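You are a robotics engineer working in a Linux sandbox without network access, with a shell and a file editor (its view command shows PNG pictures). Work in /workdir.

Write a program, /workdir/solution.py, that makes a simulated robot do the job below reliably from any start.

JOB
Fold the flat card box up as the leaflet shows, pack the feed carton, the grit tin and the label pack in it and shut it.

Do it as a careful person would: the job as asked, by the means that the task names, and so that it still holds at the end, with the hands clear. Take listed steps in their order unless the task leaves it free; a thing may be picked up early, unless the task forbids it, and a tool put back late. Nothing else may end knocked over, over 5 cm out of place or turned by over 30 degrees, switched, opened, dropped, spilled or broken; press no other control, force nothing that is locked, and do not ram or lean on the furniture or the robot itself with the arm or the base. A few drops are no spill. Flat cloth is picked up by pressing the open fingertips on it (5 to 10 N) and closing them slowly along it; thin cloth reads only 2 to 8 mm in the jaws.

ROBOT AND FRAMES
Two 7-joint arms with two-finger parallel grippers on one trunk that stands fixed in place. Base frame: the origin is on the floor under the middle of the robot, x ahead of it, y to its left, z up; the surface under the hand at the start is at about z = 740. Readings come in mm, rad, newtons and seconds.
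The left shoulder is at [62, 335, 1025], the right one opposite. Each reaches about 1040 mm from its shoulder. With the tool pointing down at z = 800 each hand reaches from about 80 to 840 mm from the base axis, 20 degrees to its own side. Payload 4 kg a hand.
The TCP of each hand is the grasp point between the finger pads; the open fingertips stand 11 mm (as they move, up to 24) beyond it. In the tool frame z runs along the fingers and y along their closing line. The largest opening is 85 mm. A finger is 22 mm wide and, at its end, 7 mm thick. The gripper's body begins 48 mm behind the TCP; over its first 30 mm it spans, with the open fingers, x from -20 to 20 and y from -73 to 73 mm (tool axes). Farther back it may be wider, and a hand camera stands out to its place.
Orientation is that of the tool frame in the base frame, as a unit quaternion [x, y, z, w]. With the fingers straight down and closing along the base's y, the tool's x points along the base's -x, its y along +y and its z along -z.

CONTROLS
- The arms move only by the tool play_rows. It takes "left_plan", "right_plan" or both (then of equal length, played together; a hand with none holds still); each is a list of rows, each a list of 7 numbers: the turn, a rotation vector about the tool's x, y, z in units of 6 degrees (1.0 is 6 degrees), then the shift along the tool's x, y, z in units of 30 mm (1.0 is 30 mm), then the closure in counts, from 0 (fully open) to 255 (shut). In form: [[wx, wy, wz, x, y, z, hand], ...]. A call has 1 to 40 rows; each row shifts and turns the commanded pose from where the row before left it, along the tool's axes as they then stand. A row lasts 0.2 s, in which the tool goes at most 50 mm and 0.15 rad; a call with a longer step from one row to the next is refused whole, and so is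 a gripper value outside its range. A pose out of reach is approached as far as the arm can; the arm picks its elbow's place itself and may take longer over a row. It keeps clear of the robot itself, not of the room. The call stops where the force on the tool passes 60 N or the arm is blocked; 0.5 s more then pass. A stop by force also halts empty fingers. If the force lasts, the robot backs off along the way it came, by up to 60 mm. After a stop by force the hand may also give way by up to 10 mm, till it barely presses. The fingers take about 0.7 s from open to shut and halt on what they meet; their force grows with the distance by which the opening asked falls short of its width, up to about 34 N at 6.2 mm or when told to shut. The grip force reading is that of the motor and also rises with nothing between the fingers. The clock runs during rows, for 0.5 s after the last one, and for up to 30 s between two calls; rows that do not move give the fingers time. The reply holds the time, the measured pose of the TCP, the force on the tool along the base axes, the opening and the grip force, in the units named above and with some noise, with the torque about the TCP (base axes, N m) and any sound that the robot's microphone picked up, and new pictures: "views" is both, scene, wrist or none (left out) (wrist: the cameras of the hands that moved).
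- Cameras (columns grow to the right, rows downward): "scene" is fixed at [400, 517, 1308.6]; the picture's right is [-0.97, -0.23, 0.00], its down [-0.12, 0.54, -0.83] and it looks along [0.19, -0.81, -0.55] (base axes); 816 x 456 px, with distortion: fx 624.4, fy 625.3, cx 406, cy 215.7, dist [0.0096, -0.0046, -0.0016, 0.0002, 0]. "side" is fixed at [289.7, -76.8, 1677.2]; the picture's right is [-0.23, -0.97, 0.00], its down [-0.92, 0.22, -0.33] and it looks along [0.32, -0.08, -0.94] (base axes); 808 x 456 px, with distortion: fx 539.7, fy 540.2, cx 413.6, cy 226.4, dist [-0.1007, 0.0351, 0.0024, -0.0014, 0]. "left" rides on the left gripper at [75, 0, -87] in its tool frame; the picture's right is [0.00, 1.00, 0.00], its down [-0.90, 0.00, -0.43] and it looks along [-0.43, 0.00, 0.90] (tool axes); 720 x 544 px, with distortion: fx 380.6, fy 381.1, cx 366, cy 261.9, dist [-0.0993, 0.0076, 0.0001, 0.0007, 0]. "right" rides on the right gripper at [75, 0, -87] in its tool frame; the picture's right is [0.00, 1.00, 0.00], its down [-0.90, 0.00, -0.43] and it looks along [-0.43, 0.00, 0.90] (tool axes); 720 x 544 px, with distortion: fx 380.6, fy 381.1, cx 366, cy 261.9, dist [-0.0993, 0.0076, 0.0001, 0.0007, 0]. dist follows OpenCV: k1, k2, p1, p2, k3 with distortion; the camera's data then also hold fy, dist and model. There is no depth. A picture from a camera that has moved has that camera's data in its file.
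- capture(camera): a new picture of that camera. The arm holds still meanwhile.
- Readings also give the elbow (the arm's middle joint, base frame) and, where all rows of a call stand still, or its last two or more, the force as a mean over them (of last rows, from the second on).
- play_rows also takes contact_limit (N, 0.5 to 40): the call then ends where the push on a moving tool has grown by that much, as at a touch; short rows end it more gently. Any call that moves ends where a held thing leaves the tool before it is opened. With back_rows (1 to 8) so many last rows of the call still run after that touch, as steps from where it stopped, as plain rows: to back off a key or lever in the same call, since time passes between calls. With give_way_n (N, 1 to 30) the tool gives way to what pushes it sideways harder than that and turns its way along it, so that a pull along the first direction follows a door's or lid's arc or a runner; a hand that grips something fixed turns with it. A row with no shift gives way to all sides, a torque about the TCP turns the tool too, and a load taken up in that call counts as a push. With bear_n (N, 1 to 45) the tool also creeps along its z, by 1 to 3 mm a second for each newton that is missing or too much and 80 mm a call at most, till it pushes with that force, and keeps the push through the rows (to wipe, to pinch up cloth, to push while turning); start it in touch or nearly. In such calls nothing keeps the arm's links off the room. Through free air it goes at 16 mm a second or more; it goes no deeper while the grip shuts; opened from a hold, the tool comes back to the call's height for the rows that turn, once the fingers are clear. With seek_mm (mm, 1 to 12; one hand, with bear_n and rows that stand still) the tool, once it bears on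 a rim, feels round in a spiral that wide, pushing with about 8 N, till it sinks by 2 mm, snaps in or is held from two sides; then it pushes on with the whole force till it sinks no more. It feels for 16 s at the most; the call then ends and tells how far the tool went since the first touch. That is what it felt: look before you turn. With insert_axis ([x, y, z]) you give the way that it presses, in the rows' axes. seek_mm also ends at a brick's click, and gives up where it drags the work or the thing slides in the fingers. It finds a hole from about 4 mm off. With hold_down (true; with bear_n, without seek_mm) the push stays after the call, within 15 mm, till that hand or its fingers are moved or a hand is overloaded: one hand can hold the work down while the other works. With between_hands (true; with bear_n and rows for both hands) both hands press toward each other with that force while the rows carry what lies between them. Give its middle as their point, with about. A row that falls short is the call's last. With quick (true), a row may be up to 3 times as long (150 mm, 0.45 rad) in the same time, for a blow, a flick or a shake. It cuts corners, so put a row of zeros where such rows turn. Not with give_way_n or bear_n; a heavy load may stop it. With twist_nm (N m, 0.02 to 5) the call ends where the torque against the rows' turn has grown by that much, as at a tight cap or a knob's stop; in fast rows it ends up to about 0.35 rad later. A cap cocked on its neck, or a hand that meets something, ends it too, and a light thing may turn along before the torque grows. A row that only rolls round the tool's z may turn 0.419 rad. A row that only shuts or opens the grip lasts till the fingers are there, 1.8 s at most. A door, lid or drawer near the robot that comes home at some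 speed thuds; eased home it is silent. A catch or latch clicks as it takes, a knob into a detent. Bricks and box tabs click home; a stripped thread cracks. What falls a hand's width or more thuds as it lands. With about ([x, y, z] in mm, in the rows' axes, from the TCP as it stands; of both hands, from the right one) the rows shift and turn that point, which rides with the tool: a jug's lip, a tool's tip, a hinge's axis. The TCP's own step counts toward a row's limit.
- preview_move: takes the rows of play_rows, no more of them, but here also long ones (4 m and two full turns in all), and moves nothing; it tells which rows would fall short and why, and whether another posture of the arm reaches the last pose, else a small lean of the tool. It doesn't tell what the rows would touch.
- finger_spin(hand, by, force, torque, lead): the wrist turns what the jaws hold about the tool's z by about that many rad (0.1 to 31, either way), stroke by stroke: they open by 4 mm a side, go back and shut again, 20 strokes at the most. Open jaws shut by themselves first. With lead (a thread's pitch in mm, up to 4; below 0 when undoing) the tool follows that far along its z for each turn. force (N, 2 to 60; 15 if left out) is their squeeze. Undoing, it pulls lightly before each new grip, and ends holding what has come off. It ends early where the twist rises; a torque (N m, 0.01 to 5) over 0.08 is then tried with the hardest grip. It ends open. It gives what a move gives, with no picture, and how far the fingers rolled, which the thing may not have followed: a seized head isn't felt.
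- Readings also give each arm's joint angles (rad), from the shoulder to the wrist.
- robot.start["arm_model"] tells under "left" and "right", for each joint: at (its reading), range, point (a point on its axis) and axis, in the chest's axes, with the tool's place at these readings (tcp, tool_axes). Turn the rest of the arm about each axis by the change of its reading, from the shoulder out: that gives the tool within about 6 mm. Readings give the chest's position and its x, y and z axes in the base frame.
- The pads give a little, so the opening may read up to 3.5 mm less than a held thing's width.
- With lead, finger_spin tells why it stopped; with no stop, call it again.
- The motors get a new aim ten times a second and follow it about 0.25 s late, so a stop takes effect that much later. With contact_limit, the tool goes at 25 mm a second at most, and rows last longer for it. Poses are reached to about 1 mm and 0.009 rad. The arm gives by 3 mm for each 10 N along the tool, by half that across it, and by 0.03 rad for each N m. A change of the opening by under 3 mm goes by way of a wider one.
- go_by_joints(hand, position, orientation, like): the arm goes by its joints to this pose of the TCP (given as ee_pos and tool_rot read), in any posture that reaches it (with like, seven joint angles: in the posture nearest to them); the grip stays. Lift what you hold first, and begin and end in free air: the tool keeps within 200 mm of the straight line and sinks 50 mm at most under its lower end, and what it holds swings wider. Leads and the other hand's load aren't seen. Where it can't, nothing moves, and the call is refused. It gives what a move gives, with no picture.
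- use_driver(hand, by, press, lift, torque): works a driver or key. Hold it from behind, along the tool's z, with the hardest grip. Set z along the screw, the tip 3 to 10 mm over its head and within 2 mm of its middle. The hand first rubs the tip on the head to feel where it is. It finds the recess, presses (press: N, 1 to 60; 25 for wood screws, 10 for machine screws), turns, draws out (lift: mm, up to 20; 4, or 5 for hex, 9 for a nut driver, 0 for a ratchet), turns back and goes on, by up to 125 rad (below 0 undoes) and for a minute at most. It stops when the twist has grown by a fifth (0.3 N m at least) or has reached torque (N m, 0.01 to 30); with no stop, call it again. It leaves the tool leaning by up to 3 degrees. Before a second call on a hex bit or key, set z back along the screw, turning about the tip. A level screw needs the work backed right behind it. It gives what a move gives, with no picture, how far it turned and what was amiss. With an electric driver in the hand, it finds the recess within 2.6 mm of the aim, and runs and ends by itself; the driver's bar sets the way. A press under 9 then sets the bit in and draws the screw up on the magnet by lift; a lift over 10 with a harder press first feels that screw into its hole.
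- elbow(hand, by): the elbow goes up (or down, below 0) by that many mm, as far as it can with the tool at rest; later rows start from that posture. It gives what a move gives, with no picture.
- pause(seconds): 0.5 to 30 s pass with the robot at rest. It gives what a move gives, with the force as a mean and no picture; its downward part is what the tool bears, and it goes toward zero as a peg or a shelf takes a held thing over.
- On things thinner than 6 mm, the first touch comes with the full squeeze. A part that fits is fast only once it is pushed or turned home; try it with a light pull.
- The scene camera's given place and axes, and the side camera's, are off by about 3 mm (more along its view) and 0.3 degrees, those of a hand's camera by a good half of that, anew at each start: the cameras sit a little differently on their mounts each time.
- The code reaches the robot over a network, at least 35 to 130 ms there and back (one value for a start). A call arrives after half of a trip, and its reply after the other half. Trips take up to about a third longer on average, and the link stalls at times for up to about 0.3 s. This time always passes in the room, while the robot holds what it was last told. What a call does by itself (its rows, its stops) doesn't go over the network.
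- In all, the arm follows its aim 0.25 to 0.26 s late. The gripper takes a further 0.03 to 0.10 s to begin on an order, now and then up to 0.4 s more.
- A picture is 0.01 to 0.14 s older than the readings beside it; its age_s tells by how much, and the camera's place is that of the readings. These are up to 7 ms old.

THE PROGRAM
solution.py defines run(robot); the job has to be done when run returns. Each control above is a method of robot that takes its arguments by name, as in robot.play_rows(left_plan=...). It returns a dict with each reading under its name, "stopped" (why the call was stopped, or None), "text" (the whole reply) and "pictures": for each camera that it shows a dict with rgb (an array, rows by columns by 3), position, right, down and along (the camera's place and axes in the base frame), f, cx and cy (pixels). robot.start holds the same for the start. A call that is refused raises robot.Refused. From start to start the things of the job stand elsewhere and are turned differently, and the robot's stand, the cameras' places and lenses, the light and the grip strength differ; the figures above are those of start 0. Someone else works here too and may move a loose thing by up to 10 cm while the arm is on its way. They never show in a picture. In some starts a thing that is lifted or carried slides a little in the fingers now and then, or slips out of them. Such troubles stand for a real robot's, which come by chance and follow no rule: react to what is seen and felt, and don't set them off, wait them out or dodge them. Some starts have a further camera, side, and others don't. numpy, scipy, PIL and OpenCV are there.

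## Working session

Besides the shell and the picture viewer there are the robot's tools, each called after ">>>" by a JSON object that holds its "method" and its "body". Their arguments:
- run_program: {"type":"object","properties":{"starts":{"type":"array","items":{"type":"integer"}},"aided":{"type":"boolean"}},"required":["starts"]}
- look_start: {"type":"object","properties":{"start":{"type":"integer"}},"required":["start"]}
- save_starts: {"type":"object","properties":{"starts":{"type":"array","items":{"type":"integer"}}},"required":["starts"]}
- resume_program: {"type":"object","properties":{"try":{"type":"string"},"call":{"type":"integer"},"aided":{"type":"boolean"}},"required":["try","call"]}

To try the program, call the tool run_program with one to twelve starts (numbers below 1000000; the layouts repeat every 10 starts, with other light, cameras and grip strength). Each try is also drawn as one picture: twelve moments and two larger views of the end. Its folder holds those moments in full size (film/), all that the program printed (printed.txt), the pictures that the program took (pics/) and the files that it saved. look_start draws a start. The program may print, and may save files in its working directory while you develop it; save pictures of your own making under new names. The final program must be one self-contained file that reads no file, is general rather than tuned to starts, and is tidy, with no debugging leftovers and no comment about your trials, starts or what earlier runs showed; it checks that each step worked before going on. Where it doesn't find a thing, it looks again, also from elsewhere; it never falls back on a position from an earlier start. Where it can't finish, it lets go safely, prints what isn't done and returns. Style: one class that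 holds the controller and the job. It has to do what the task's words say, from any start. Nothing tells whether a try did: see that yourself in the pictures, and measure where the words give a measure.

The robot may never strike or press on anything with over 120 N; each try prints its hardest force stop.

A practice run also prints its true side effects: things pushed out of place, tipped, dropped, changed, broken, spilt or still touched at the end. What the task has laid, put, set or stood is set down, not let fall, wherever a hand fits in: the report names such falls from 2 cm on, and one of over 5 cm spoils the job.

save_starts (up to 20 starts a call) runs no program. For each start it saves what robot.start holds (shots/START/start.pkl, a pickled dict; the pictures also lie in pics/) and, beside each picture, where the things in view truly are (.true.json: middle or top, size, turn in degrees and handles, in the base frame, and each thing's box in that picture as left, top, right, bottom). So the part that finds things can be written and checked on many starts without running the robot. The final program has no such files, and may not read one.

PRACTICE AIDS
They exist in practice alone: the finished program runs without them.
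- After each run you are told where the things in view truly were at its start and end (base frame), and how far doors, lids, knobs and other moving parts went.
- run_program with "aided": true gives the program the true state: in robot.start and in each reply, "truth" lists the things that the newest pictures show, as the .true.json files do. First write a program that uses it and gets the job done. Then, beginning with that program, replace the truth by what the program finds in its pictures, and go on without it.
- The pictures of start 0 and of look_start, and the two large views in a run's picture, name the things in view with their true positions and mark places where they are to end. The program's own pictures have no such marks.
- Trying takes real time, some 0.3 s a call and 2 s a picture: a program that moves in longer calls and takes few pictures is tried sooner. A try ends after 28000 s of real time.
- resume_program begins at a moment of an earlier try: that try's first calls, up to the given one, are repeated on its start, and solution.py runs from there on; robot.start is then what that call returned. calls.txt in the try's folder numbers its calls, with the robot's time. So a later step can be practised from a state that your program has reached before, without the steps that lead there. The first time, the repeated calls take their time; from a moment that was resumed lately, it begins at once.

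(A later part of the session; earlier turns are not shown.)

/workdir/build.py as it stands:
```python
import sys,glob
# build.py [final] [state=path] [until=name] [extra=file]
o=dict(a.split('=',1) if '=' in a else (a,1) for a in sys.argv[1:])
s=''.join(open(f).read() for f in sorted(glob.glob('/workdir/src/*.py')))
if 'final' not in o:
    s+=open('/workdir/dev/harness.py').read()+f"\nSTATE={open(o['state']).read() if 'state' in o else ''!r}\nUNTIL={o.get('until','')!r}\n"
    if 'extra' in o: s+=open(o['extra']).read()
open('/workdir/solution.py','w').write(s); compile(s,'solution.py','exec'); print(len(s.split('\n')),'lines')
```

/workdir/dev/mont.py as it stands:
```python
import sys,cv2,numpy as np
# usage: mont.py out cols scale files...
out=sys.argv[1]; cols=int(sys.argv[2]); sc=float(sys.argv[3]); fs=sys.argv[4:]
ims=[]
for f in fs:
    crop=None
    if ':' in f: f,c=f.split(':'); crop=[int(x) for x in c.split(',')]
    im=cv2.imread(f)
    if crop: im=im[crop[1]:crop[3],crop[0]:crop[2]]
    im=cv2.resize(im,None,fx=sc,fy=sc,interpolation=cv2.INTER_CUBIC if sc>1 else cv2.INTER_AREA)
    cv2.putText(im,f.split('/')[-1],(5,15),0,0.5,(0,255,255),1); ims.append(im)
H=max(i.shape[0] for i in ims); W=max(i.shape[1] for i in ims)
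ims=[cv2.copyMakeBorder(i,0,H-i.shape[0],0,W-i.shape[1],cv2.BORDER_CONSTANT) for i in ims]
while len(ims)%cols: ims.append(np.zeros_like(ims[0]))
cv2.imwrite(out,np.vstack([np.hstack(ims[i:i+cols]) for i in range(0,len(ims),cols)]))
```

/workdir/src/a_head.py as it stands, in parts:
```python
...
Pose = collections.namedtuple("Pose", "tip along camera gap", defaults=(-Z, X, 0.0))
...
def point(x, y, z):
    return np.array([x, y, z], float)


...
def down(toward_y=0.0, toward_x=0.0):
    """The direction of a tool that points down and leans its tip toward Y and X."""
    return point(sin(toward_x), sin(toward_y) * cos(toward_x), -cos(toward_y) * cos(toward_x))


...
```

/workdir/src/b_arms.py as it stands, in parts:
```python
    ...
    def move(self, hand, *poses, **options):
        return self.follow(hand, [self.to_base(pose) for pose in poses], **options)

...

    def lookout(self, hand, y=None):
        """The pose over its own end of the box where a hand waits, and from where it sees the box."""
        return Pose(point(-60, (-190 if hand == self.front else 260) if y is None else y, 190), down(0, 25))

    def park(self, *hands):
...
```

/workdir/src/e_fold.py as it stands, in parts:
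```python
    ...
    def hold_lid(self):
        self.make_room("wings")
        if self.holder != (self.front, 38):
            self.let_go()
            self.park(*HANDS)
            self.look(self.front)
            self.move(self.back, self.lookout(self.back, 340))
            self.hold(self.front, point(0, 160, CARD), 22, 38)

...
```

```bash
cd /workdir; for i in 0 1 2 3 4 5 6 7 8 9; do echo "-- $i"; grep -E "locate|end|cal 7|!" runs/049_start$i/log.txt | grep -v "as was asked" | cut -c1-130; done; python3 dev/mont.py /tmp/m.png 4 0.55 runs/049_start{0,2,3,6}/relief.png runs/049_start2/pics/*png
```

```text
-- 0
6 locate label pack True q0.87 [ 716.5 -269.5    0.   111.6] ([714.0, -265.0, 749.0], -71.0, 0) [192.4  -5.1   0. ]
6 locate grit tin True q1.00 [ 706.4 -105.8    0.    -0. ] ([704.0, -104.0, 749.0], -10.0, 0) [174.  157.8   0. ]
6 locate feed carton True q0.99 [646.4  50.9   0.  147.9] ([643.0, 53.0, 749.0], 148.0, 0) [106.2 311.3   0. ]
17 end [ 523.4 -252.8  357.3]  err 0.4 0.2 yaw 0.3
17 cal 740.1832192447006 [array([ 0.7, -0.4,  2.7,  0.8,  0.1,  1.3]), array([-2.3,  0.5,  0.1,  1.1,  0.4,  3.1])]
-- 1
6 locate label pack False q0.46 [0. 0. 0. 0.] ([724.0, -26.0, 749.0], -91.0, 0) [-520.   137.4    0. ]
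6 locate grit tin True q0.97 [710.3 217.9   0.   -0. ] ([709.0, 216.0, 749.0], 13.0, 0) [216.5 234.9   0. ]
6 locate feed carton True q0.91 [766.  110.9   0.   61.5] ([764.0, 108.0, 749.0], 61.0, 0) [253.8 120.2   0. ]
19 end [533.8 -50.    9.1]  err 0.6 -1.1 yaw 0.1
19 cal 740.1834080398046 [array([ 3.1,  0.4, -1.6,  0.9, -1.1, -0.9]), array([ 0.1, -0.7, -0.8,  1.8, -0.1, -1.4])]
-- 2
6 locate label pack True q0.86 [832.5  26.9   0.   86.6] ([832.0, 28.0, 749.0], 89.0, 0) [ 179.1 -122.4    0. ]
6 locate grit tin True q1.00 [774.7 181.1   0.   -0. ] ([774.0, 182.0, 749.0], 176.0, 0) [ 125.4 -278.1    0. ]
6 locate feed carton True q0.99 [669.8 165.6   0.   99. ] ([669.0, 166.0, 749.0], 99.0, 0) [  20.1 -265.4    0. ]
18 end [ 657.4 -100.6  181.6]  err -0.6 0.6 yaw -0.4
18 cal 739.983833169266 [array([ 2.7, -0.3,  0.9,  0.2,  3.1,  1.4]), array([-0.1, -0.9,  0.2,  0.4, -1. ,  0.5])]
-- 3
6 locate label pack True q0.86 [ 798.2 -159.9    0.    95. ] ([797.0, -161.0, 749.0], 92.0, 0) [158.  -78.4   0. ]
6 locate grit tin True q1.00 [650.4  24.8   0.   -0. ] ([650.0, 24.0, 749.0], 1.0, 0) [  22.5 -272.3    0. ]
6 locate feed carton True q0.96 [709.7 134.2   0.   33.4] ([709.0, 132.0, 749.0], 33.0, 0) [  88.7 -377.6    0. ]
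18 end [ 643.9 -248.1  183.6]  err -2.0 -1.0 yaw -0.4
18 cal 739.8836439348048 [array([ 2.7,  0.9,  1.4, -0.5, -0.1, -2.5]), array([-1.8,  1.6,  0.4,  0.2, -0.8, -1.6])]
-- 4
6 locate label pack True q0.81 [ 676.2 -317.1    0.     9.9] ([676.0, -314.0, 749.0], -167.0, 0) [   9.2 -262.1    0. ]
6 locate grit tin True q1.00 [783.1 -36.6   0.   -0. ] ([782.0, -36.0, 749.0], -80.0, 0) [176.3 -12.8   0. ]
6 locate feed carton True q0.97 [746.8 172.4   0.   87.7] ([746.0, 172.0, 749.0], 88.0, 0) [187.9 199.1   0. ]
19 end [608.  -63.9  12.8]  err -0.9 0.3 yaw -0.2
19 cal 739.8839756919888 [array([ 0.9,  0.4,  2.5,  0. ,  0. , -2.4]), array([-2.4, -0.5,  2.6, -0.2, -0.4, -0.5])]
-- 5
6 locate label pack True q0.67 [ 631.9 -260.6    0.   100.8] ([630.0, -259.0, 749.0], -81.0, 0) [ 171.5 -139.2    0. ]
6 locate grit tin True q1.00 [741.1  82.3   0.   -0. ] ([739.0, 82.0, 749.0], -93.0, 0) [165.8 220.7   0. ]
6 locate feed carton True q0.90 [730.1 193.5   0.   67.5] ([727.0, 192.0, 749.0], 67.0, 0) [119.8 322.6   0. ]
17 end [512.4 -74.9 341.6]  err -0.3 -1.0 yaw -0.4
17 cal 740.1836912272727 [array([ 2.9,  0.6,  3.2,  0.5,  0.1, -0.4]), array([-0.2,  0.7, -1.8,  0.3, -1.5,  1.7])]
-- 6
6 locate label pack True q0.71 [ 735.4 -232.9    0.   124.4] ([732.0, -230.0, 749.0], -55.0, 0) [177.5 300.3   0. ]
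6 locate grit tin True q1.00 [812.5 -69.2   0.   -0. ] ([810.0, -68.0, 749.0], -93.0, 0) [230.  127.1   0. ]
6 locate feed carton True q0.95 [795.2 202.1   0.   65.3] ([792.0, 202.0, 749.0], -114.0, 0) [ 173.2 -138.8    0. ]
18 end [600.6  88.7 171.6]  err -0.2 1.3 yaw -0.4
18 cal 740.1836918884794 [array([ 2.2,  1.7,  0.1,  2.8, -0.3,  0.9]), array([-0.9,  0.9,  0.6,  0.2, -0.6, -0.3])]
-- 7
6 locate label pack True q0.74 [792.1 113.5   0.   69.8] ([791.0, 111.0, 749.0], 71.0, 0) [ 197.8 -200.2    0. ]
6 locate grit tin True q1.00 [776.2 -86.8   0.   -0. ] ([774.0, -88.0, 749.0], -1.0, 0) [200.4   0.7   0. ]
6 locate feed carton True q0.92 [691.2 178.3   0.   -1.3] ([691.0, 177.0, 749.0], 178.0, 0) [  91.4 -255.4    0. ]
19 end [575.9 -67.2 174.8]  err -0.2 -0.8 yaw -0.2
19 cal 739.9836917258399 [array([ 0.4, -0.1,  1.5,  1. ,  0.3, -1.4]), array([-0.2, -0.7,  4.3, -0.1,  0.2, -0.9])]
-- 8
6 locate label pack True q0.55 [741.6 -58.4   0.   74.3] ([741.0, -59.0, 749.0], 75.0, 0) [200.4  47.3   0. ]
6 locate grit tin True q0.72 [746.3  40.1   0.   -0. ] ([748.0, 40.0, 749.0], 23.0, 0) [203.8 -51.2   0. ]
6 locate feed carton True q0.68 [729.1 118.9   0.  158.1] ([729.0, 120.0, 749.0], 158.0, 0) [ 185.5 -129.8    0. ]
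19 end [542.   -8.3 179. ]  err -1.0 -0.7 yaw -0.0
19 cal 740.0836915524496 [array([-0.4, -1.3, -0.6, -0.5,  1.1, -0.6]), array([-0.5,  0.2,  1.9,  1.7, -1.4, -0.5])]
-- 9
6 locate label pack True q0.84 [ 701.9 -179.7    0.   112.4] ([702.0, -180.0, 749.0], -69.0, 0) [227.9 200.6   0. ]
6 locate grit tin True q1.00 [661.5 -37.9   0.   -0. ] ([661.0, -39.0, 749.0], -87.0, 0) [190.5  58.    0. ]
6 locate feed carton True q1.00 [697.5  65.6   0.  150.1] ([697.0, 65.0, 749.0], 150.0, 0) [228.8 -44.7   0. ]
18 end [469.4  14.2 181.5]  err -0.6 -0.2 yaw 0.5
18 cal 740.0836914957828 [array([ 1.9, -0. ,  1.6,  0.9,  1.7,  1.5]), array([ 1.6, -0.7, -1. , -0.3, -0.6,  1.7])]
```

View /tmp/m.png

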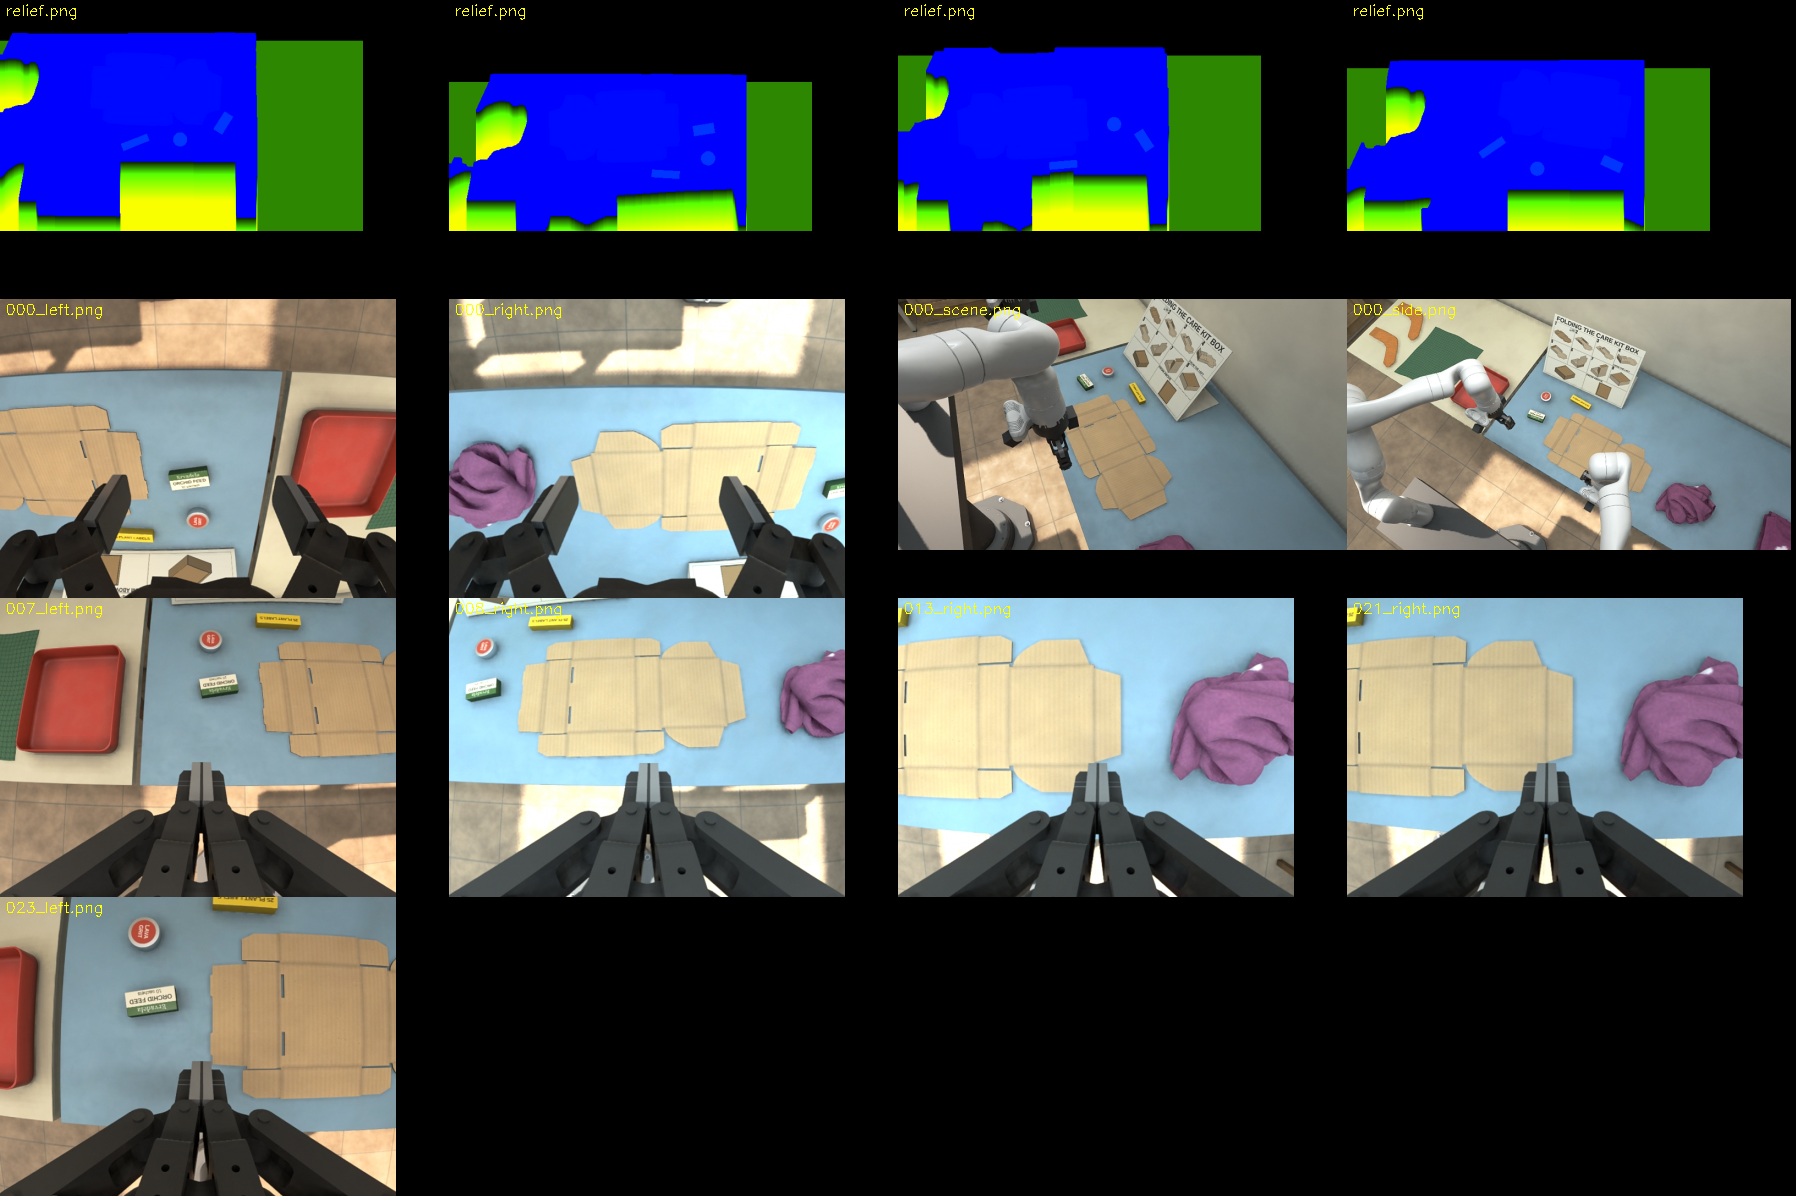

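```bash
cd /workdir; python3 - <<'E'
s=open('src/b_arms.py').read()
s=s.replace('''    def lookout(self, hand, y=None):
        """The pose over its own end of the box where a hand waits, and from where it sees the box."""
        return Pose(point(-60, (-190 if hand == self.front else 260) if y is None else y, 190), down(0, 25))
''','''    def lookout(self, hand):
        """The pose over its own end of the box where a hand waits, and from where it sees the box."""
        y, lean = (-170, 18) if hand == self.front else (250, -18)
        return Pose(point(-60, y, 190), down(lean, 25))
''')
open('src/b_arms.py','w').write(s)
s=open('src/e_fold.py').read()
s=s.replace("            self.move(self.back, self.lookout(self.back, 340))\n","")
open('src/e_fold.py','w').write(s)
E
python3 build.py
```

```text
1050 lines
```

>>> {"method": "run_program", "body": {"starts": [1], "aided": true}}

```text
start 1: the program ran to its end; ended at 522 s after 220 calls; force stops 0; side effects: kit box lid is still touched; picture: runs/050_start1/film.png
truly, at the start (base frame, mm): flat card box middle [533.0, -49.0, 741.0], turned 9.0 degrees; feed carton middle [764.0, 108.0, 749.0], turned 61.0 degrees; flat card box inside top [533.0, -47.0, 743.0], turned 9.0 degrees; grit tin middle [709.0, 216.0, 749.0], turned 13.0 degrees; label pack middle [724.0, -26.0, 749.0], turned -91.0 degrees; flat card box front wall middle [549.0, -144.0, 741.0], turned to -0.0 degrees (shut 90.0, open 0.0); flat card box wall top middle [553.0, -171.0, 741.0], turned to -0.0 degrees (shut 90.0, open 0.0); flat card box inner wall middle [557.0, -199.0, 741.0], turned to 0.0 degrees (shut 90.0, open 0.0); flat card box left front ear middle [444.0, -162.0, 741.0], turned to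 -0.0 degrees (shut 90.0, open 0.0); flat card box left side middle [428.0, -66.0, 741.0], turned to -0.0 degrees (shut 90.0, open 0.0); flat card box right front ear middle [653.0, -128.0, 741.0], turned to -0.0 degrees (shut 90.0, open 0.0); flat card box right side middle [638.0, -32.0, 741.0], turned to -0.0 degrees (shut 90.0, open 0.0); flat card box back wall middle [518.0, 46.0, 741.0], turned to -0.0 degrees (shut 90.0, open 0.0); flat card box left back ear middle [413.0, 29.0, 741.0], turned to 0.0 degrees (shut 90.0, open 0.0); flat card box lid flap middle [490.0, 221.0, 741.0], turned to 0.0 degrees (shut 90.0, open 0.0); flat card box right back ear middle [623.0, 63.0, 741.0], turned to 0.0 degrees (shut 90.0, open 0.0)
truly, at the end (base frame, mm): flat card box middle [532.0, -56.0, 742.0], turned 0.0 degrees; feed carton middle [764.0, 108.0, 749.0], turned 61.0 degrees; flat card box inside top [532.0, -54.0, 743.0], turned 0.0 degrees; grit tin middle [709.0, 216.0, 749.0], turned 13.0 degrees; label pack middle [724.0, -26.0, 749.0], turned -91.0 degrees; flat card box lid middle [533.0, 132.0, 741.0], turned to 0.2 degrees (shut 90.0, open 0.0); flat card box back wall middle [533.0, 41.0, 741.0], turned to -0.2 degrees (shut 90.0, open 0.0); flat card box left lid wing middle [459.0, 135.0, 760.0], turned to 97.8 degrees (shut 90.0, open 0.0); flat card box right lid wing middle [610.0, 134.0, 760.0], turned to 91.4 degrees (shut 90.0, open 0.0); flat card box right back ear middle [587.0, 11.0, 767.0], turned to 93.6 degrees (shut 90.0, open 0.0); flat card box left back ear middle [478.0, 11.0, 766.0], turned to 93.9 degrees (shut 90.0, open 0.0); flat card box lid flap middle [534.0, 209.0, 758.0], turned to 57.0 degrees (shut 90.0, open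 0.0); flat card box left side middle [451.0, -55.0, 766.0], turned to 89.5 degrees (shut 90.0, open 0.0); flat card box right side middle [614.0, -56.0, 766.0], turned to 88.9 degrees (shut 90.0, open 0.0); flat card box inner wall middle [532.0, -120.0, 768.0], turned to 99.6 degrees (shut 90.0, open 0.0); flat card box wall top middle [532.0, -124.0, 791.0], turned to 79.4 degrees (shut 90.0, open 0.0)
truly, parts that move: flat card box front wall turns from 90 (shut) to 0 (open) degrees: -0 at the start, -0.1 to 90.6 on the way, 89.5 at the end; flat card box wall top turns from 90 (shut) to 0 (open) degrees: -0 at the start, -3.3 to 82 on the way, 79.4 at the end; flat card box inner wall turns from 90 (shut) to 0 (open) degrees: 0 at the start, 0 to 142.3 on the way, 99.6 at the end; flat card box left front ear turns from 90 (shut) to 0 (open) degrees: -0 at the start, -13.1 to 149.6 on the way, 89.6 at the end; flat card box left side turns from 90 (shut) to 0 (open) degrees: -0 at the start, -0 to 140.8 on the way, 89.5 at the end; flat card box right front ear turns from 90 (shut) to 0 (open) degrees: -0 at the start, -11.9 to 150.1 on the way, 89.6 at the end; flat card box right side turns from 90 (shut) to 0 (open) degrees: -0 at the start, -0 to 140.3 on the way, 88.9 at the end; flat card box back wall turns from 90 (shut) to 0 (open) degrees: -0 at the start, -0.5 to 2.4 on the way, -0.2 at the end
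0 0s finding the box and the things
18 46s folding the near side
39 104s folding the far side
52 155s folding the near front ear
59 174s folding the far front ear
66 193s folding the inner wall
81 226s locking the front wall
115 293s folding the near back ear
130 326s folding the far back ear
137 346s folding the far wing
137 place wings [530. -56.   0.]
171 415s folding the near wing
Setback in folding the near wing: it stands at 32 degrees only
  at call 186
206 491s folding the lid's flap
The box is folded, packed and shut.
calls 220 t 522.1 cpu 27
```

```bash
cd /workdir; grep -vE "^\S+ +(travel|view_from|park) " runs/050_start1/log.txt | cut -c1-170 | head -150
```

```text
0 ===== finding the box and the things
2   survey l tip[483.6 200.4 270.9] d[-0.2  0.4  0. ] F[-0.7 -0.9 -0.1] g0.0
4   survey r tip[ 484.2 -199.8  271.1] d[0.4 0.2 0.3] F[ 0.  -0.5 -0.6] g0.0
6 locate label pack False q0.54 [0. 0. 0. 0.] ([724.0, -26.0, 749.0], -91.0, 0) [-519.9  137.4    0. ]
6 locate grit tin True q1.00 [710.1 217.8   0.   -0. ] ([709.0, 216.0, 749.0], 13.0, 0) [216.5 234.7   0. ]
6 locate feed carton True q0.91 [765.9 110.9   0.   61.4] ([764.0, 108.0, 749.0], 61.0, 0) [253.7 120.1   0. ]
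10 look r () True q1.00 [534.2 -49.6   9.3]  err 1.1 -0.8 yaw 0.3
12    ! stopped in row 2 (right hand): the force on the tool changed by as much as was asked; the commanded pose now lies on the row's line, as far along as the tool go
12   calibrate r tip[-1.2 -0.5  3.3] d[-1.2 -0.5 28.3] F[-0.9 -0.5  1.5] g0.0
13   bear r tip[-1.2 -0.5  3.2] d[0.  0.  2.9] F[-1.4 -1.2  5.6] g0.0
14   bear r tip[-1.1 -0.4  3.2] d[1.2 1.  3.7] F[-0.2 -0.5  5.9] g0.0
18 look l () True q0.98 [534.2 -46.1   9.3]  err 1.6 2.7 yaw 0.3
18 end [533.8 -49.7   9.1]  err 0.7 -0.8 yaw 0.1
18 cal 740.1833136424412 [array([ 2.5,  0.5, -1.3,  0.8, -1.5, -0.8]), array([ 0.5, -0.2, -0.8,  1.2,  0.5, -1.4])]
18 ===== folding the near side
20 look l () True q1.00 [533.8 -49.3   9.2]  err 0.7 -0.4 yaw 0.2
22   hold l tip[ 0.4 43.9  7.6] d[ 0.4 -0.9  1.5] F[ 0.3  0.1 -0.2] g0.0
23   bear l tip[ 0.2 44.1  6.2] d[ 0.3 -0.8  3.2] F[0.2 1.  4.2] g0.0
24   bear l tip[ 0.2 44.2  6.2] d[ 0.  -9.3 23.2] F[-1.8 -6.9 38. ] g0.0
25   bear l tip[ 0.2 44.2  6.1] d[ 1.5 -5.2 21.5] F[-3.1  0.7 37.4] g0.0
27 look r ('near side',) True q1.00 [533.6 -50.1   9.1]  err 0.4 -1.1 yaw 0.1
29   lift_edge r tip[-147.    45.1    0.9] d[-1.   0.2  0.7] F[-1.2 -1.2  3.7] g0.0 oF[-2.9  0.9 39.1]
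30   lift_edge r tip[-141.4   47.     0.5] d[-9.   2.   0.4] F[-11.4  -0.1   5.5] g0.0 oF[-3.2  0.3 38. ]
31   lift_edge r tip[-141.3   47.     0.4] d[-12.    2.1   0.3] F[-15.   -1.4   6.6] g0.0 oF[-2.   0.9 37.3]
32   lift_edge r tip[-124.4   47.2   36. ] d[-10.6   2.3   0.8] F[-13.9  -2.1   9.1] g0.0 oF[-0.6 -0.9 37.7]
33   lift_edge r tip[-146.6   46.7   35.2] d[ 0.4  1.7 -0.1] F[-0.5 -0.4  0.4] g0.0 oF[-0.4 -1.3 38.2]
35   overbend r tip[-62.5  -8.8  27. ] d[-2.6  1.2  4.9] F[-4.9 -1.2  9. ] g0.0 oF[ 0.  -1.  36.6]
37   overbend r tip[-133.7   -8.6   28.6] d[-1.   1.4  0.4] F[0.6 0.  0. ] g0.0 oF[-0.9 -0.1 37. ]
39 look r ('near side',) True q1.00 [536.5 -49.2   9.3]  err 0.3 -1.3 yaw 0.3 ns=84/84
39 end [536.5 -49.2   9.3]  err 0.3 -1.3 yaw 0.3 ns=84/84
39 ===== folding the far side
39 place far side None
41 look r ('far side',) True q1.00 [536.2 -49.7   9.3]  err -0.0 -1.7 yaw 0.3 ns=85/84
43   lift_edge r tip[146.   44.8   1.2] d[-0.  -0.2  1. ] F[1.  0.1 2.6] g0.0 oF[-0.   0.6 37. ]
44   lift_edge r tip[140.6  43.9   1.8] d[ 8.  -1.2  1.6] F[13.9  2.1 -0.2] g0.0 oF[-0.4 -0.1 38.6]
45   lift_edge r tip[120.   43.3  40. ] d[ 4.7 -1.8  3.4] F[8.3 0.4 4.8] g0.0 oF[-1.5 -0.1 38.1]
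46   lift_edge r tip[146.8  44.   36.4] d[-0.2 -1.1 -0.2] F[ 0.3  0.1 -0.1] g0.0 oF[-1.6 -0.  38.4]
48   overbend r tip[62.7 -9.3 27.8] d[2.6 0.6 5.7] F[ 4.6 -0.3  7. ] g0.0 oF[-2.1 -0.5 37.2]
50   overbend r tip[131.5  -9.4  27.8] d[-1.2  0.5 -0.4] F[-0.  -0.9 -0.6] g0.0 oF[-1.  -0.5 37.6]
52 look r ('far side',) True q1.00 [534.8 -50.2   8.9]  err 0.6 -1.3 yaw -0.1 ns=84/84 fs=84/84
52 end [534.8 -50.2   8.9]  err 0.6 -1.3 yaw -0.1 ns=84/84 fs=84/84
52 ===== folding the near front ear
52 place front ears None
54 look r () True q1.00 [534.6 -50.    8.9]  err 0.5 -1.1 yaw -0.1 ns=85/84 fs=84/84
56   fold_ear r tip[-76.3 -46.5  25.5] d[-0.5 -1.3 -0.2] F[-1.6 -1.2 -0.7] g20.7 oF[-1.1  0.2 37.8]
57   fold_ear r tip[-83.  -66.4  81. ] d[-0.1 -0.3  0.4] F[-1.1  0.8 -0.1] g68.1 oF[-1.1 -0.  38.6]
59 look r ('near front ear',) True q1.00 [534.8 -49.9   8.9]  err 0.6 -1.0 yaw -0.1 ns=85/84 nfe=81/82 fs=85/84
59 end [534.8 -49.9   8.9]  err 0.6 -1.0 yaw -0.1 ns=85/84 nfe=81/82 fs=85/84
59 ===== folding the far front ear
59 place front ears None
61 look r () True q1.00 [535.3 -50.    8.9]  err 1.1 -1.2 yaw -0.1 ns=85/84 nfe=81/82 fs=84/84
63   fold_ear r tip[ 77.8 -45.   27.6] d[1.9 0.  1.9] F[0.5 0.  0.7] g22.0 oF[-1.4 -0.2 38.5]
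64   fold_ear r tip[ 83.2 -65.3  82.4] d[0.  0.6 1.8] F[ 0.7 -1.2 -0.6] g68.2 oF[-1.4  0.1 38.7]
66 look r ('far front ear',) True q1.00 [535.  -49.7   8.9]  err 0.9 -0.8 yaw -0.1 ns=85/84 nfe=81/82 fs=84/83 ffe=81/82
66 end [535.  -49.7   8.9]  err 0.9 -0.8 yaw -0.1 ns=85/84 nfe=81/82 fs=84/83 ffe=81/82
66 ===== folding the inner wall
66 place front wall None
68 look r ('wall top+inner wall',) True q1.00 [534.9 -49.8   8.8]  err 0.8 -0.9 yaw -0.2 ns=85/84 nfe=81/82 fs=84/83 ffe=81/82
70   lift_edge r tip[   0.2 -189.6    0.8] d[ 0.1 -0.1  0.7] F[-0.4 -0.4 -0.4] g0.1 oF[-0.4 -0.1 38. ]
71   lift_edge r tip[  -0.  -189.7    0.5] d[-0.1 -0.3  1.9] F[0.4 0.1 2.3] g0.1 oF[-0.  -0.9 37.6]
72   lift_edge r tip[  -0.  -189.8    0.5] d[-0.1 -0.3  3.4] F[-0.4  0.7  5.6] g0.1 oF[-0.7  0.4 37.2]
73   lift_edge r tip[   0.2 -184.1    0.3] d[ 0.1 -8.3  3.2] F[ -0.9 -10.9   5.4] g0.1 oF[-1.4  0.5 37.5]
74   lift_edge r tip[   0.2 -183.9    0.3] d[  0.1 -11.6   3.2] F[ -0.9 -16.3   3.9] g0.1 oF[-1.6  0.2 38.1]
75   lift_edge r tip[  -0.3 -162.7   41. ] d[-0.4 -6.8  4.4] F[-0.8 -9.   6.9] g0.1 oF[-1.4  1.9 39.1]
76   lift_edge r tip[  -1.  -190.4   38.3] d[-1.1  0.2  1.7] F[-0.7 -0.5  0.3] g0.1 oF[-2.   2.4 38.7]
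78   overbend r tip[  -0.1 -104.2   18.3] d[-0.  -1.   1.2] F[-0.2 -2.5  2.3] g0.1 oF[-0.9  2.  38.8]
79   overbend r tip[  -0.6 -176.9   29.2] d[-0.5 -0.1  0.7] F[ 0.1  0.1 -0.2] g0.1 oF[-2.5  1.5 39. ]
81 look r ('wall top+inner wall',) True q1.00 [535.1 -49.4   8.8]  err 0.7 -2.6 yaw -0.2 wt=39/6 iw=41/74 ns=85/84 nfe=81/82 fs=84/83 ffe=81/82
81 end [535.1 -49.4   8.8]  err 0.7 -2.6 yaw -0.2 wt=39/6 iw=41/74 ns=85/84 nfe=81/82 fs=84/83 ffe=81/82
81 ===== locking the front wall
83 look r ('front wall',) True q1.00 [535.  -49.5   8.8]  err 0.6 -2.6 yaw -0.2 wt=38/6 iw=41/74 ns=85/84 nfe=81/82 fs=84/83 ffe=81/82
85   lift_edge r tip[   0.1 -142.2    1. ] d[0.  2.2 0.9] F[ 0.3  0.3 -0.7] g0.1 oF[-1.1  1.8 37.8]
86   lift_edge r tip[   0.2 -142.6    0.6] d[0.2 1.8 2. ] F[ 0.9 -0.9  0.8] g0.1 oF[-1.5  2.1 38.7]
87   lift_edge r tip[   0.5 -143.     0.4] d[0.4 1.3 3.3] F[-0.6 -0.6  2.4] g0.1 oF[-0.8  2.1 38.3]
88   lift_edge r tip[   0.5 -143.     0.4] d[0.4 1.3 4.8] F[-1.2 -1.3  4.9] g0.1 oF[-1.1  0.9 38. ]
89   lift_edge r tip[   0.9 -137.4    0.4] d[ 0.8 -6.7  4.8] F[ -2.1 -10.8   5.6] g0.1 oF[-1.3  2.  37.6]
90   lift_edge r tip[   1.  -137.2    0.3] d[  1.  -10.2   4.7] F[ -2.8 -15.5   5.7] g0.1 oF[-0.2  2.2 38.6]
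91   lift_edge r tip[   0.9 -109.9   46.1] d[ 0.8 -3.   3.2] F[ 0.5 -4.5  3.5] g0.1 oF[-1.9  2.4 38.2]
92   lift_edge r tip[   1.1 -155.5   44.7] d[1.1 2.4 1.8] F[-0.1 -0.5  0.6] g0.1 oF[-1.1  3.1 39. ]
94 look r ('front wall',) True q1.00 [535.  -47.8   8.7]  err 0.9 -1.0 yaw -0.3 fw=21/26 wt=40/6 iw=44/74 ns=84/83 nfe=81/82 fs=83/82 ffe=81/82
96   fold_front_wall r tip[ -1.1 -90.3  46.8] d[-1.1  1.5  1.3] F[-1.  -0.3 -0.8] g84.7 oF[-1.1  2.3 37.9]
97   fold_front_wall r tip[  1.  -44.   63.9] d[ 1.  -1.2 -0.1] F[-1.8 -6.5 -1.3] g85.4 oF[-1.1  2.1 38.1]
98   fold_front_wall r tip[  1.5 -60.3  38.3] d[1.4 1.6 9.1] F[-1.4 -2.5 10.5] g23.1 oF[-1.2  2.2 39.1]
99   fold_front_wall r tip[  0.8 -52.6  14.7] d[ 0.9 -0.6  2.7] F[-0.2 -1.3  1.4] g44.1 oF[-1.6  1.5 38.3]
100   fold_front_wall r tip[ -0.5 -59.1  12.2] d[-0.5 14.2 -3.2] F[ 1.9 17.8 -9.5] g43.2 oF[-0.9 -8.4 35.1]
101   fold_front_wall r tip[ -0.6 -58.2  17.6] d[-0.6  8.6 -4.4] F[ 1.  10.4 -9. ] g42.8 oF[-0.7 -7.8 37.5]
102   press_tabs r tip[  6.1 -70.   27.9] d[-0.3 -2.8  4.8] F[-2.5 -3.7  6. ] g18.3 oF[-2.  -8.  36.2]
103   press_tabs r tip[  6.4 -71.7  28.1] d[ 0.1 -4.3  5. ] F[-2.2 -5.2  6.6] g13.9 oF[-1.9 -6.8 36.7]
104   press_tabs r tip[  6.7 -72.7  27.6] d[ 0.3 -4.8  5.5] F[-2.1 -6.8  7.1] g11.7 oF[-1.4 -7.3 36.4]
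105   press_tabs r tip[  7.1 -73.1  26.9] d[ 0.7 -5.2  7.7] F[-2.9 -6.8 12.6] g9.8 oF[-2.4 -7.  36.3]
106   press_tabs r tip[  7.6 -73.3  24.5] d[ 1.2 -5.4  8.3] F[-0.5 -6.8 11.6] g9.8 oF[-2.4 -6.  35.9]
107   press_tabs r tip[  7.6 -73.   22.6] d[ 1.3 -5.1  9.5] F[-2.6 -7.4 17.9] g9.8 oF[-1.7 -5.6 36.7]
108   press_tabs r tip[  7.6 -73.1  22.1] d[ 1.3 -5.1 12. ] F[-4.5 -9.4 24. ] g9.4 oF[-1.5 -6.7 36.1]
109   press_tabs r tip[  7.5 -73.2  21.4] d[ 1.2 -5.2 14.4] F[-3.3 -7.9 25.8] g9.4 oF[-2.4 -5.7 35.7]
110    ! heard: click, click
110   press_tabs r tip[  7.7 -73.3  19.4] d[ 1.5 -5.1 15.4] F[-4.9 -8.1 31.5] g9.4 oF[-1.4 -5.9 35.8]
111   press_tabs r tip[  7.2 -73.1  20. ] d[ 1.3 -5.  16.2] F[-1.2  1.   1.6] g19.9 oF[-2.4 -5.7 36.8]
112   press_tabs r tip[  6.1 -68.1  31.9] d[-0.2  0.2  1. ] F[ 0.1 -0.5 -0.1] g19.9 oF[-2.9 -5.5 36.5]
113   fold_front_wall r tip[  6.6 -66.8 103. ] d[0.6 1.2 1.2] F[-0.   0.6  0.5] g35.0 oF[-2.9 -4.3 36.5]
115 look r ('front wall',) True q0.99 [530.3 -53.2   6.5]  err 0.3 -0.3 yaw -0.5 fw=108/90 wt=85/80 iw=95/99 ns=90/89 nfe=90/90 fs=89/89 ffe=90/90
115 end [530.3 -53.2   6.5]  err 0.3 -0.3 yaw -0.5 fw=108/90 wt=85/80 iw=95/99 ns=90/89 nfe=90/90 fs=89/89 ffe=90/90
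115 ===== folding the near back ear
115 place back ears None
116   let_go l tip[ 2.1 44.3 26.8] d[ 1.  -0.2  0.6] F[-0.8  0.4  0.7] g0.0
119 look r () True q0.99 [530.1 -53.4   6.5]  err 0.0 -0.4 yaw -0.5 fw=108/90 wt=85/80 iw=95/99 ns=90/89 nfe=90/90 fs=89/89 ffe=90/90
121   hold r tip[  0.4 -65.2  55.6] d[ 0.4 -1.1  0.8] F[-0.1  0.3  0.6] g0.0
122   bear r tip[  0.6 -64.9  55. ] d[ 0.6 -0.9  3.1] F[-2.   0.2  6.1] g0.0
123   bear r tip[  0.3 -65.   54. ] d[1.9 1.  7.3] F[-0.6  0.5 13.4] g0.0
125 look l () True q0.82 [530.6 -53.2   6.6]  err 0.6 -0.3 yaw -0.4 fw=108/90 wt=85/80 iw=95/99 ns=89/89 nfe=89/90 fs=89/89 ffe=89/90
127   fold_ear l tip[-78.9  44.2  24.6] d[ 0.9  0.4 -0.9] F[ 1.8 -0.   0.7] g8.5 oF[ 0.9  1.4 15. ]
128   fold_ear l tip[-79.3  68.4  80.2] d[ 0.3  2.4 -0.4] F[-0.3 -0.3  0. ] g67.9 oF[ 0.3 -0.1 14.5]
130 look l ('near back ear',) True q0.82 [531.8 -53.7   5.8]  err -0.2 -0.6 yaw -0.2 fw=108/90 wt=85/80 iw=95/99 ns=90/89 nfe=88/90 nbe=93/94 fs=89/89 ffe=88/90
130 end [531.8 -53.7   5.8]  err -0.2 -0.6 yaw -0.2 fw=108/90 wt=85/80 iw=95/99 ns=90/89 nfe=88/90 nbe=93/94 fs=89/89 ffe=88/90
130 ===== folding the far back ear
130 place back ears None
132 look l () True q0.83 [531.8 -53.8   5.8]  err -0.2 -0.7 yaw -0.2 fw=109/90 wt=85/80 iw=95/99 ns=90/89 nfe=87/90 nbe=93/94 fs=89/89 ffe=87/90
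134   fold_ear l tip[79.2 43.9 25.6] d[-0.5  0.1  0.1] F[-2.5 -0.9 -0.6] g9.9 oF[-0.3  0.8 15.4]
135   fold_ear l tip[81.  65.4 80.4] d[ 1.3 -0.5 -0.2] F[-0.1 -0.5 -1.2] g67.3 oF[-0.5  0.7 14.5]
137 look l ('far back ear',) True q0.82 [530.7 -53.3   6.5]  err 0.7 -0.4 yaw -0.5 fw=109/90 wt=85/80 iw=95/99 ns=90/89 nfe=86/90 nbe=93/94 fs=89/89 ffe=85/90 fbe=93/94
137 end [530.7 -53.3   6.5]  err 0.7 -0.4 yaw -0.5 fw=109/90 wt=85/80 iw=95/99 ns=90/89 nfe=86/90 nbe=93/94 fs=89/89 ffe=85/90 fbe=93/94
137 ===== folding the far wing
137 place wings [530. -56.   0.]
138   let_go r tip[ -0.3 -66.2  74. ] d[-0.1 -0.3 -0.2] F[0.3 0.2 1.2] g0.0
141 look r () True q0.96 [530.4 -53.2   6.4]  err 0.3 -0.2 yaw -0.6 fw=109/90 wt=85/80 iw=95/99 ns=91/89 nfe=86/90 nbe=93/94 fs=89/89 ffe=86/90 fbe=93/94
143   make_room r tip[-82.    1.   27.9] d[0.  1.1 0.9] F[0.2 0.1 1. ] g34.3
144   make_room r tip[-82.    1.1  27.6] d[0.  1.1 1.4] F[0.5 1.1 0.9] g2.7
145   make_room r tip[-81.7   7.   28.3] d[0.6 0.5 1.3] F[-0.5  0.1  0.1] g2.7
146   make_room r tip[-81.7   1.   29. ] d[0.4 1.  1.2] F[ 0.1 -0.1  1. ] g34.2
148 look r () True q0.97 [529.9 -56.   -0. ]  err -0.1 -1.0 yaw -0.0 fw=109/90 wt=85/80 iw=95/99 ns=91/90 nfe=86/90 nbe=93/94 fs=89/89 ffe=85/90 fbe=93/94
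148 place wings None
150 look r () True q0.96 [529.6 -55.7  -0. ]  err -0.4 -0.7 yaw -0.0 fw=108/90 wt=85/80 iw=95/99 ns=91/90 nfe=86/90 nbe=93/94 fs=89/89 ffe=86/90 fbe=93/94
152   hold r tip[  2.  160.9   4.3] d[1.9 0.8 0.6] F[-0.2 -0.3  3.6] g0.3
153   bear r tip[  2.2 160.8   3.3] d[ 2.2  6.7 14. ] F[-3.8  2.6 18.8] g0.3
154   bear r tip[  2.2 160.7   3. ] d[ 5.4  7.7 21.3] F[-3.6 -0.4 29.5] g0.3
155   bear r tip[  2.2 160.7   3.1] d[ 8.2  9.4 25. ] F[ 0.6  3.5 32.5] g0.3
156   bear r tip[  2.2 160.6   3. ] d[ 7.8  7.6 26.6] F[-3.2 -0.8 36.4] g0.3
158 look l ('far wing',) True q0.96 [530.2 -56.    0. ]  err 0.2 -1.0 yaw 0.0 fw=109/90 wt=85/80 iw=95/99 ns=90/90 nfe=85/90 nbe=93/94 fs=90/89 ffe=86/90 fbe=93/94
160   lift_edge l tip[135.9 211.    1.1] d[1.8 1.  0.9] F[-0.9 -0.2  2.4] g0.1 oF[-2.7 -0.8 37.1]
161   lift_edge l tip[135.9 211.    1. ] d[1.8 1.  2.3] F[-1.8 -0.8  5.1] g0.1 oF[-2.3 -1.5 36.4]
162   lift_edge l tip[128.6 211.3   1.5] d[8.3 1.4 2.8] F[ 9.8 -0.1  0.7] g0.1 oF[-1.8  0.2 36.1]
163   lift_edge l tip[127.9 212.1   2.2] d[11.9  2.2  3.5] F[14.5 -1.8  0.6] g0.1 oF[-2.  -2.2 36.2]
164   lift_edge l tip[112.7 212.3  32.6] d[9.1 2.3 3.4] F[8.6 1.5 4.3] g0.1 oF[-2.  -0.9 36.6]
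165   lift_edge l tip[136.7 210.7  27.9] d[ 1.8  0.7 -1.3] F[-0.5  0.2 -0.9] g0.1 oF[-2.9 -1.  36.4]
167   overbend l tip[ 59.3 210.3  14. ] d[0.9 0.3 3. ] F[0.6 0.8 2.8] g0.1 oF[-3.  -0.7 35.6]
169   overbend l tip[122.9 210.4  22.5] d[-0.4  0.5  0.1] F[-0.5  0.4  0.2] g0.1 oF[-2.2 -1.2 36. ]
171 look l ('far wing',) True q0.97 [530.8 -55.9   0.4]  err -0.2 -0.9 yaw 0.4 fw=109/90 wt=85/80 iw=95/99 ns=90/90 nfe=84/90 nbe=93/94 fs=90/89 ffe=86/90 fbe=93/94 fw=92
171 end [530.8 -55.9   0.4]  err -0.2 -0.9 yaw 0.4 fw=109/90 wt=85/80 iw=95/99 ns=90/90 nfe=84/90 nbe=93/94 fs=90/89 ffe=86/90 fbe=93/94 fw=92/91
171 ===== folding the near wing
171 place wings None
173 look l ('near wing',) True q0.97 [530.6 -55.8   0.4]  err -0.4 -0.8 yaw 0.4 fw=109/90 wt=85/80 iw=95/99 ns=90/90 nfe=82/90 nbe=93/94 fs=90/89 ffe=86/90 fbe=93/94 fw=9
```

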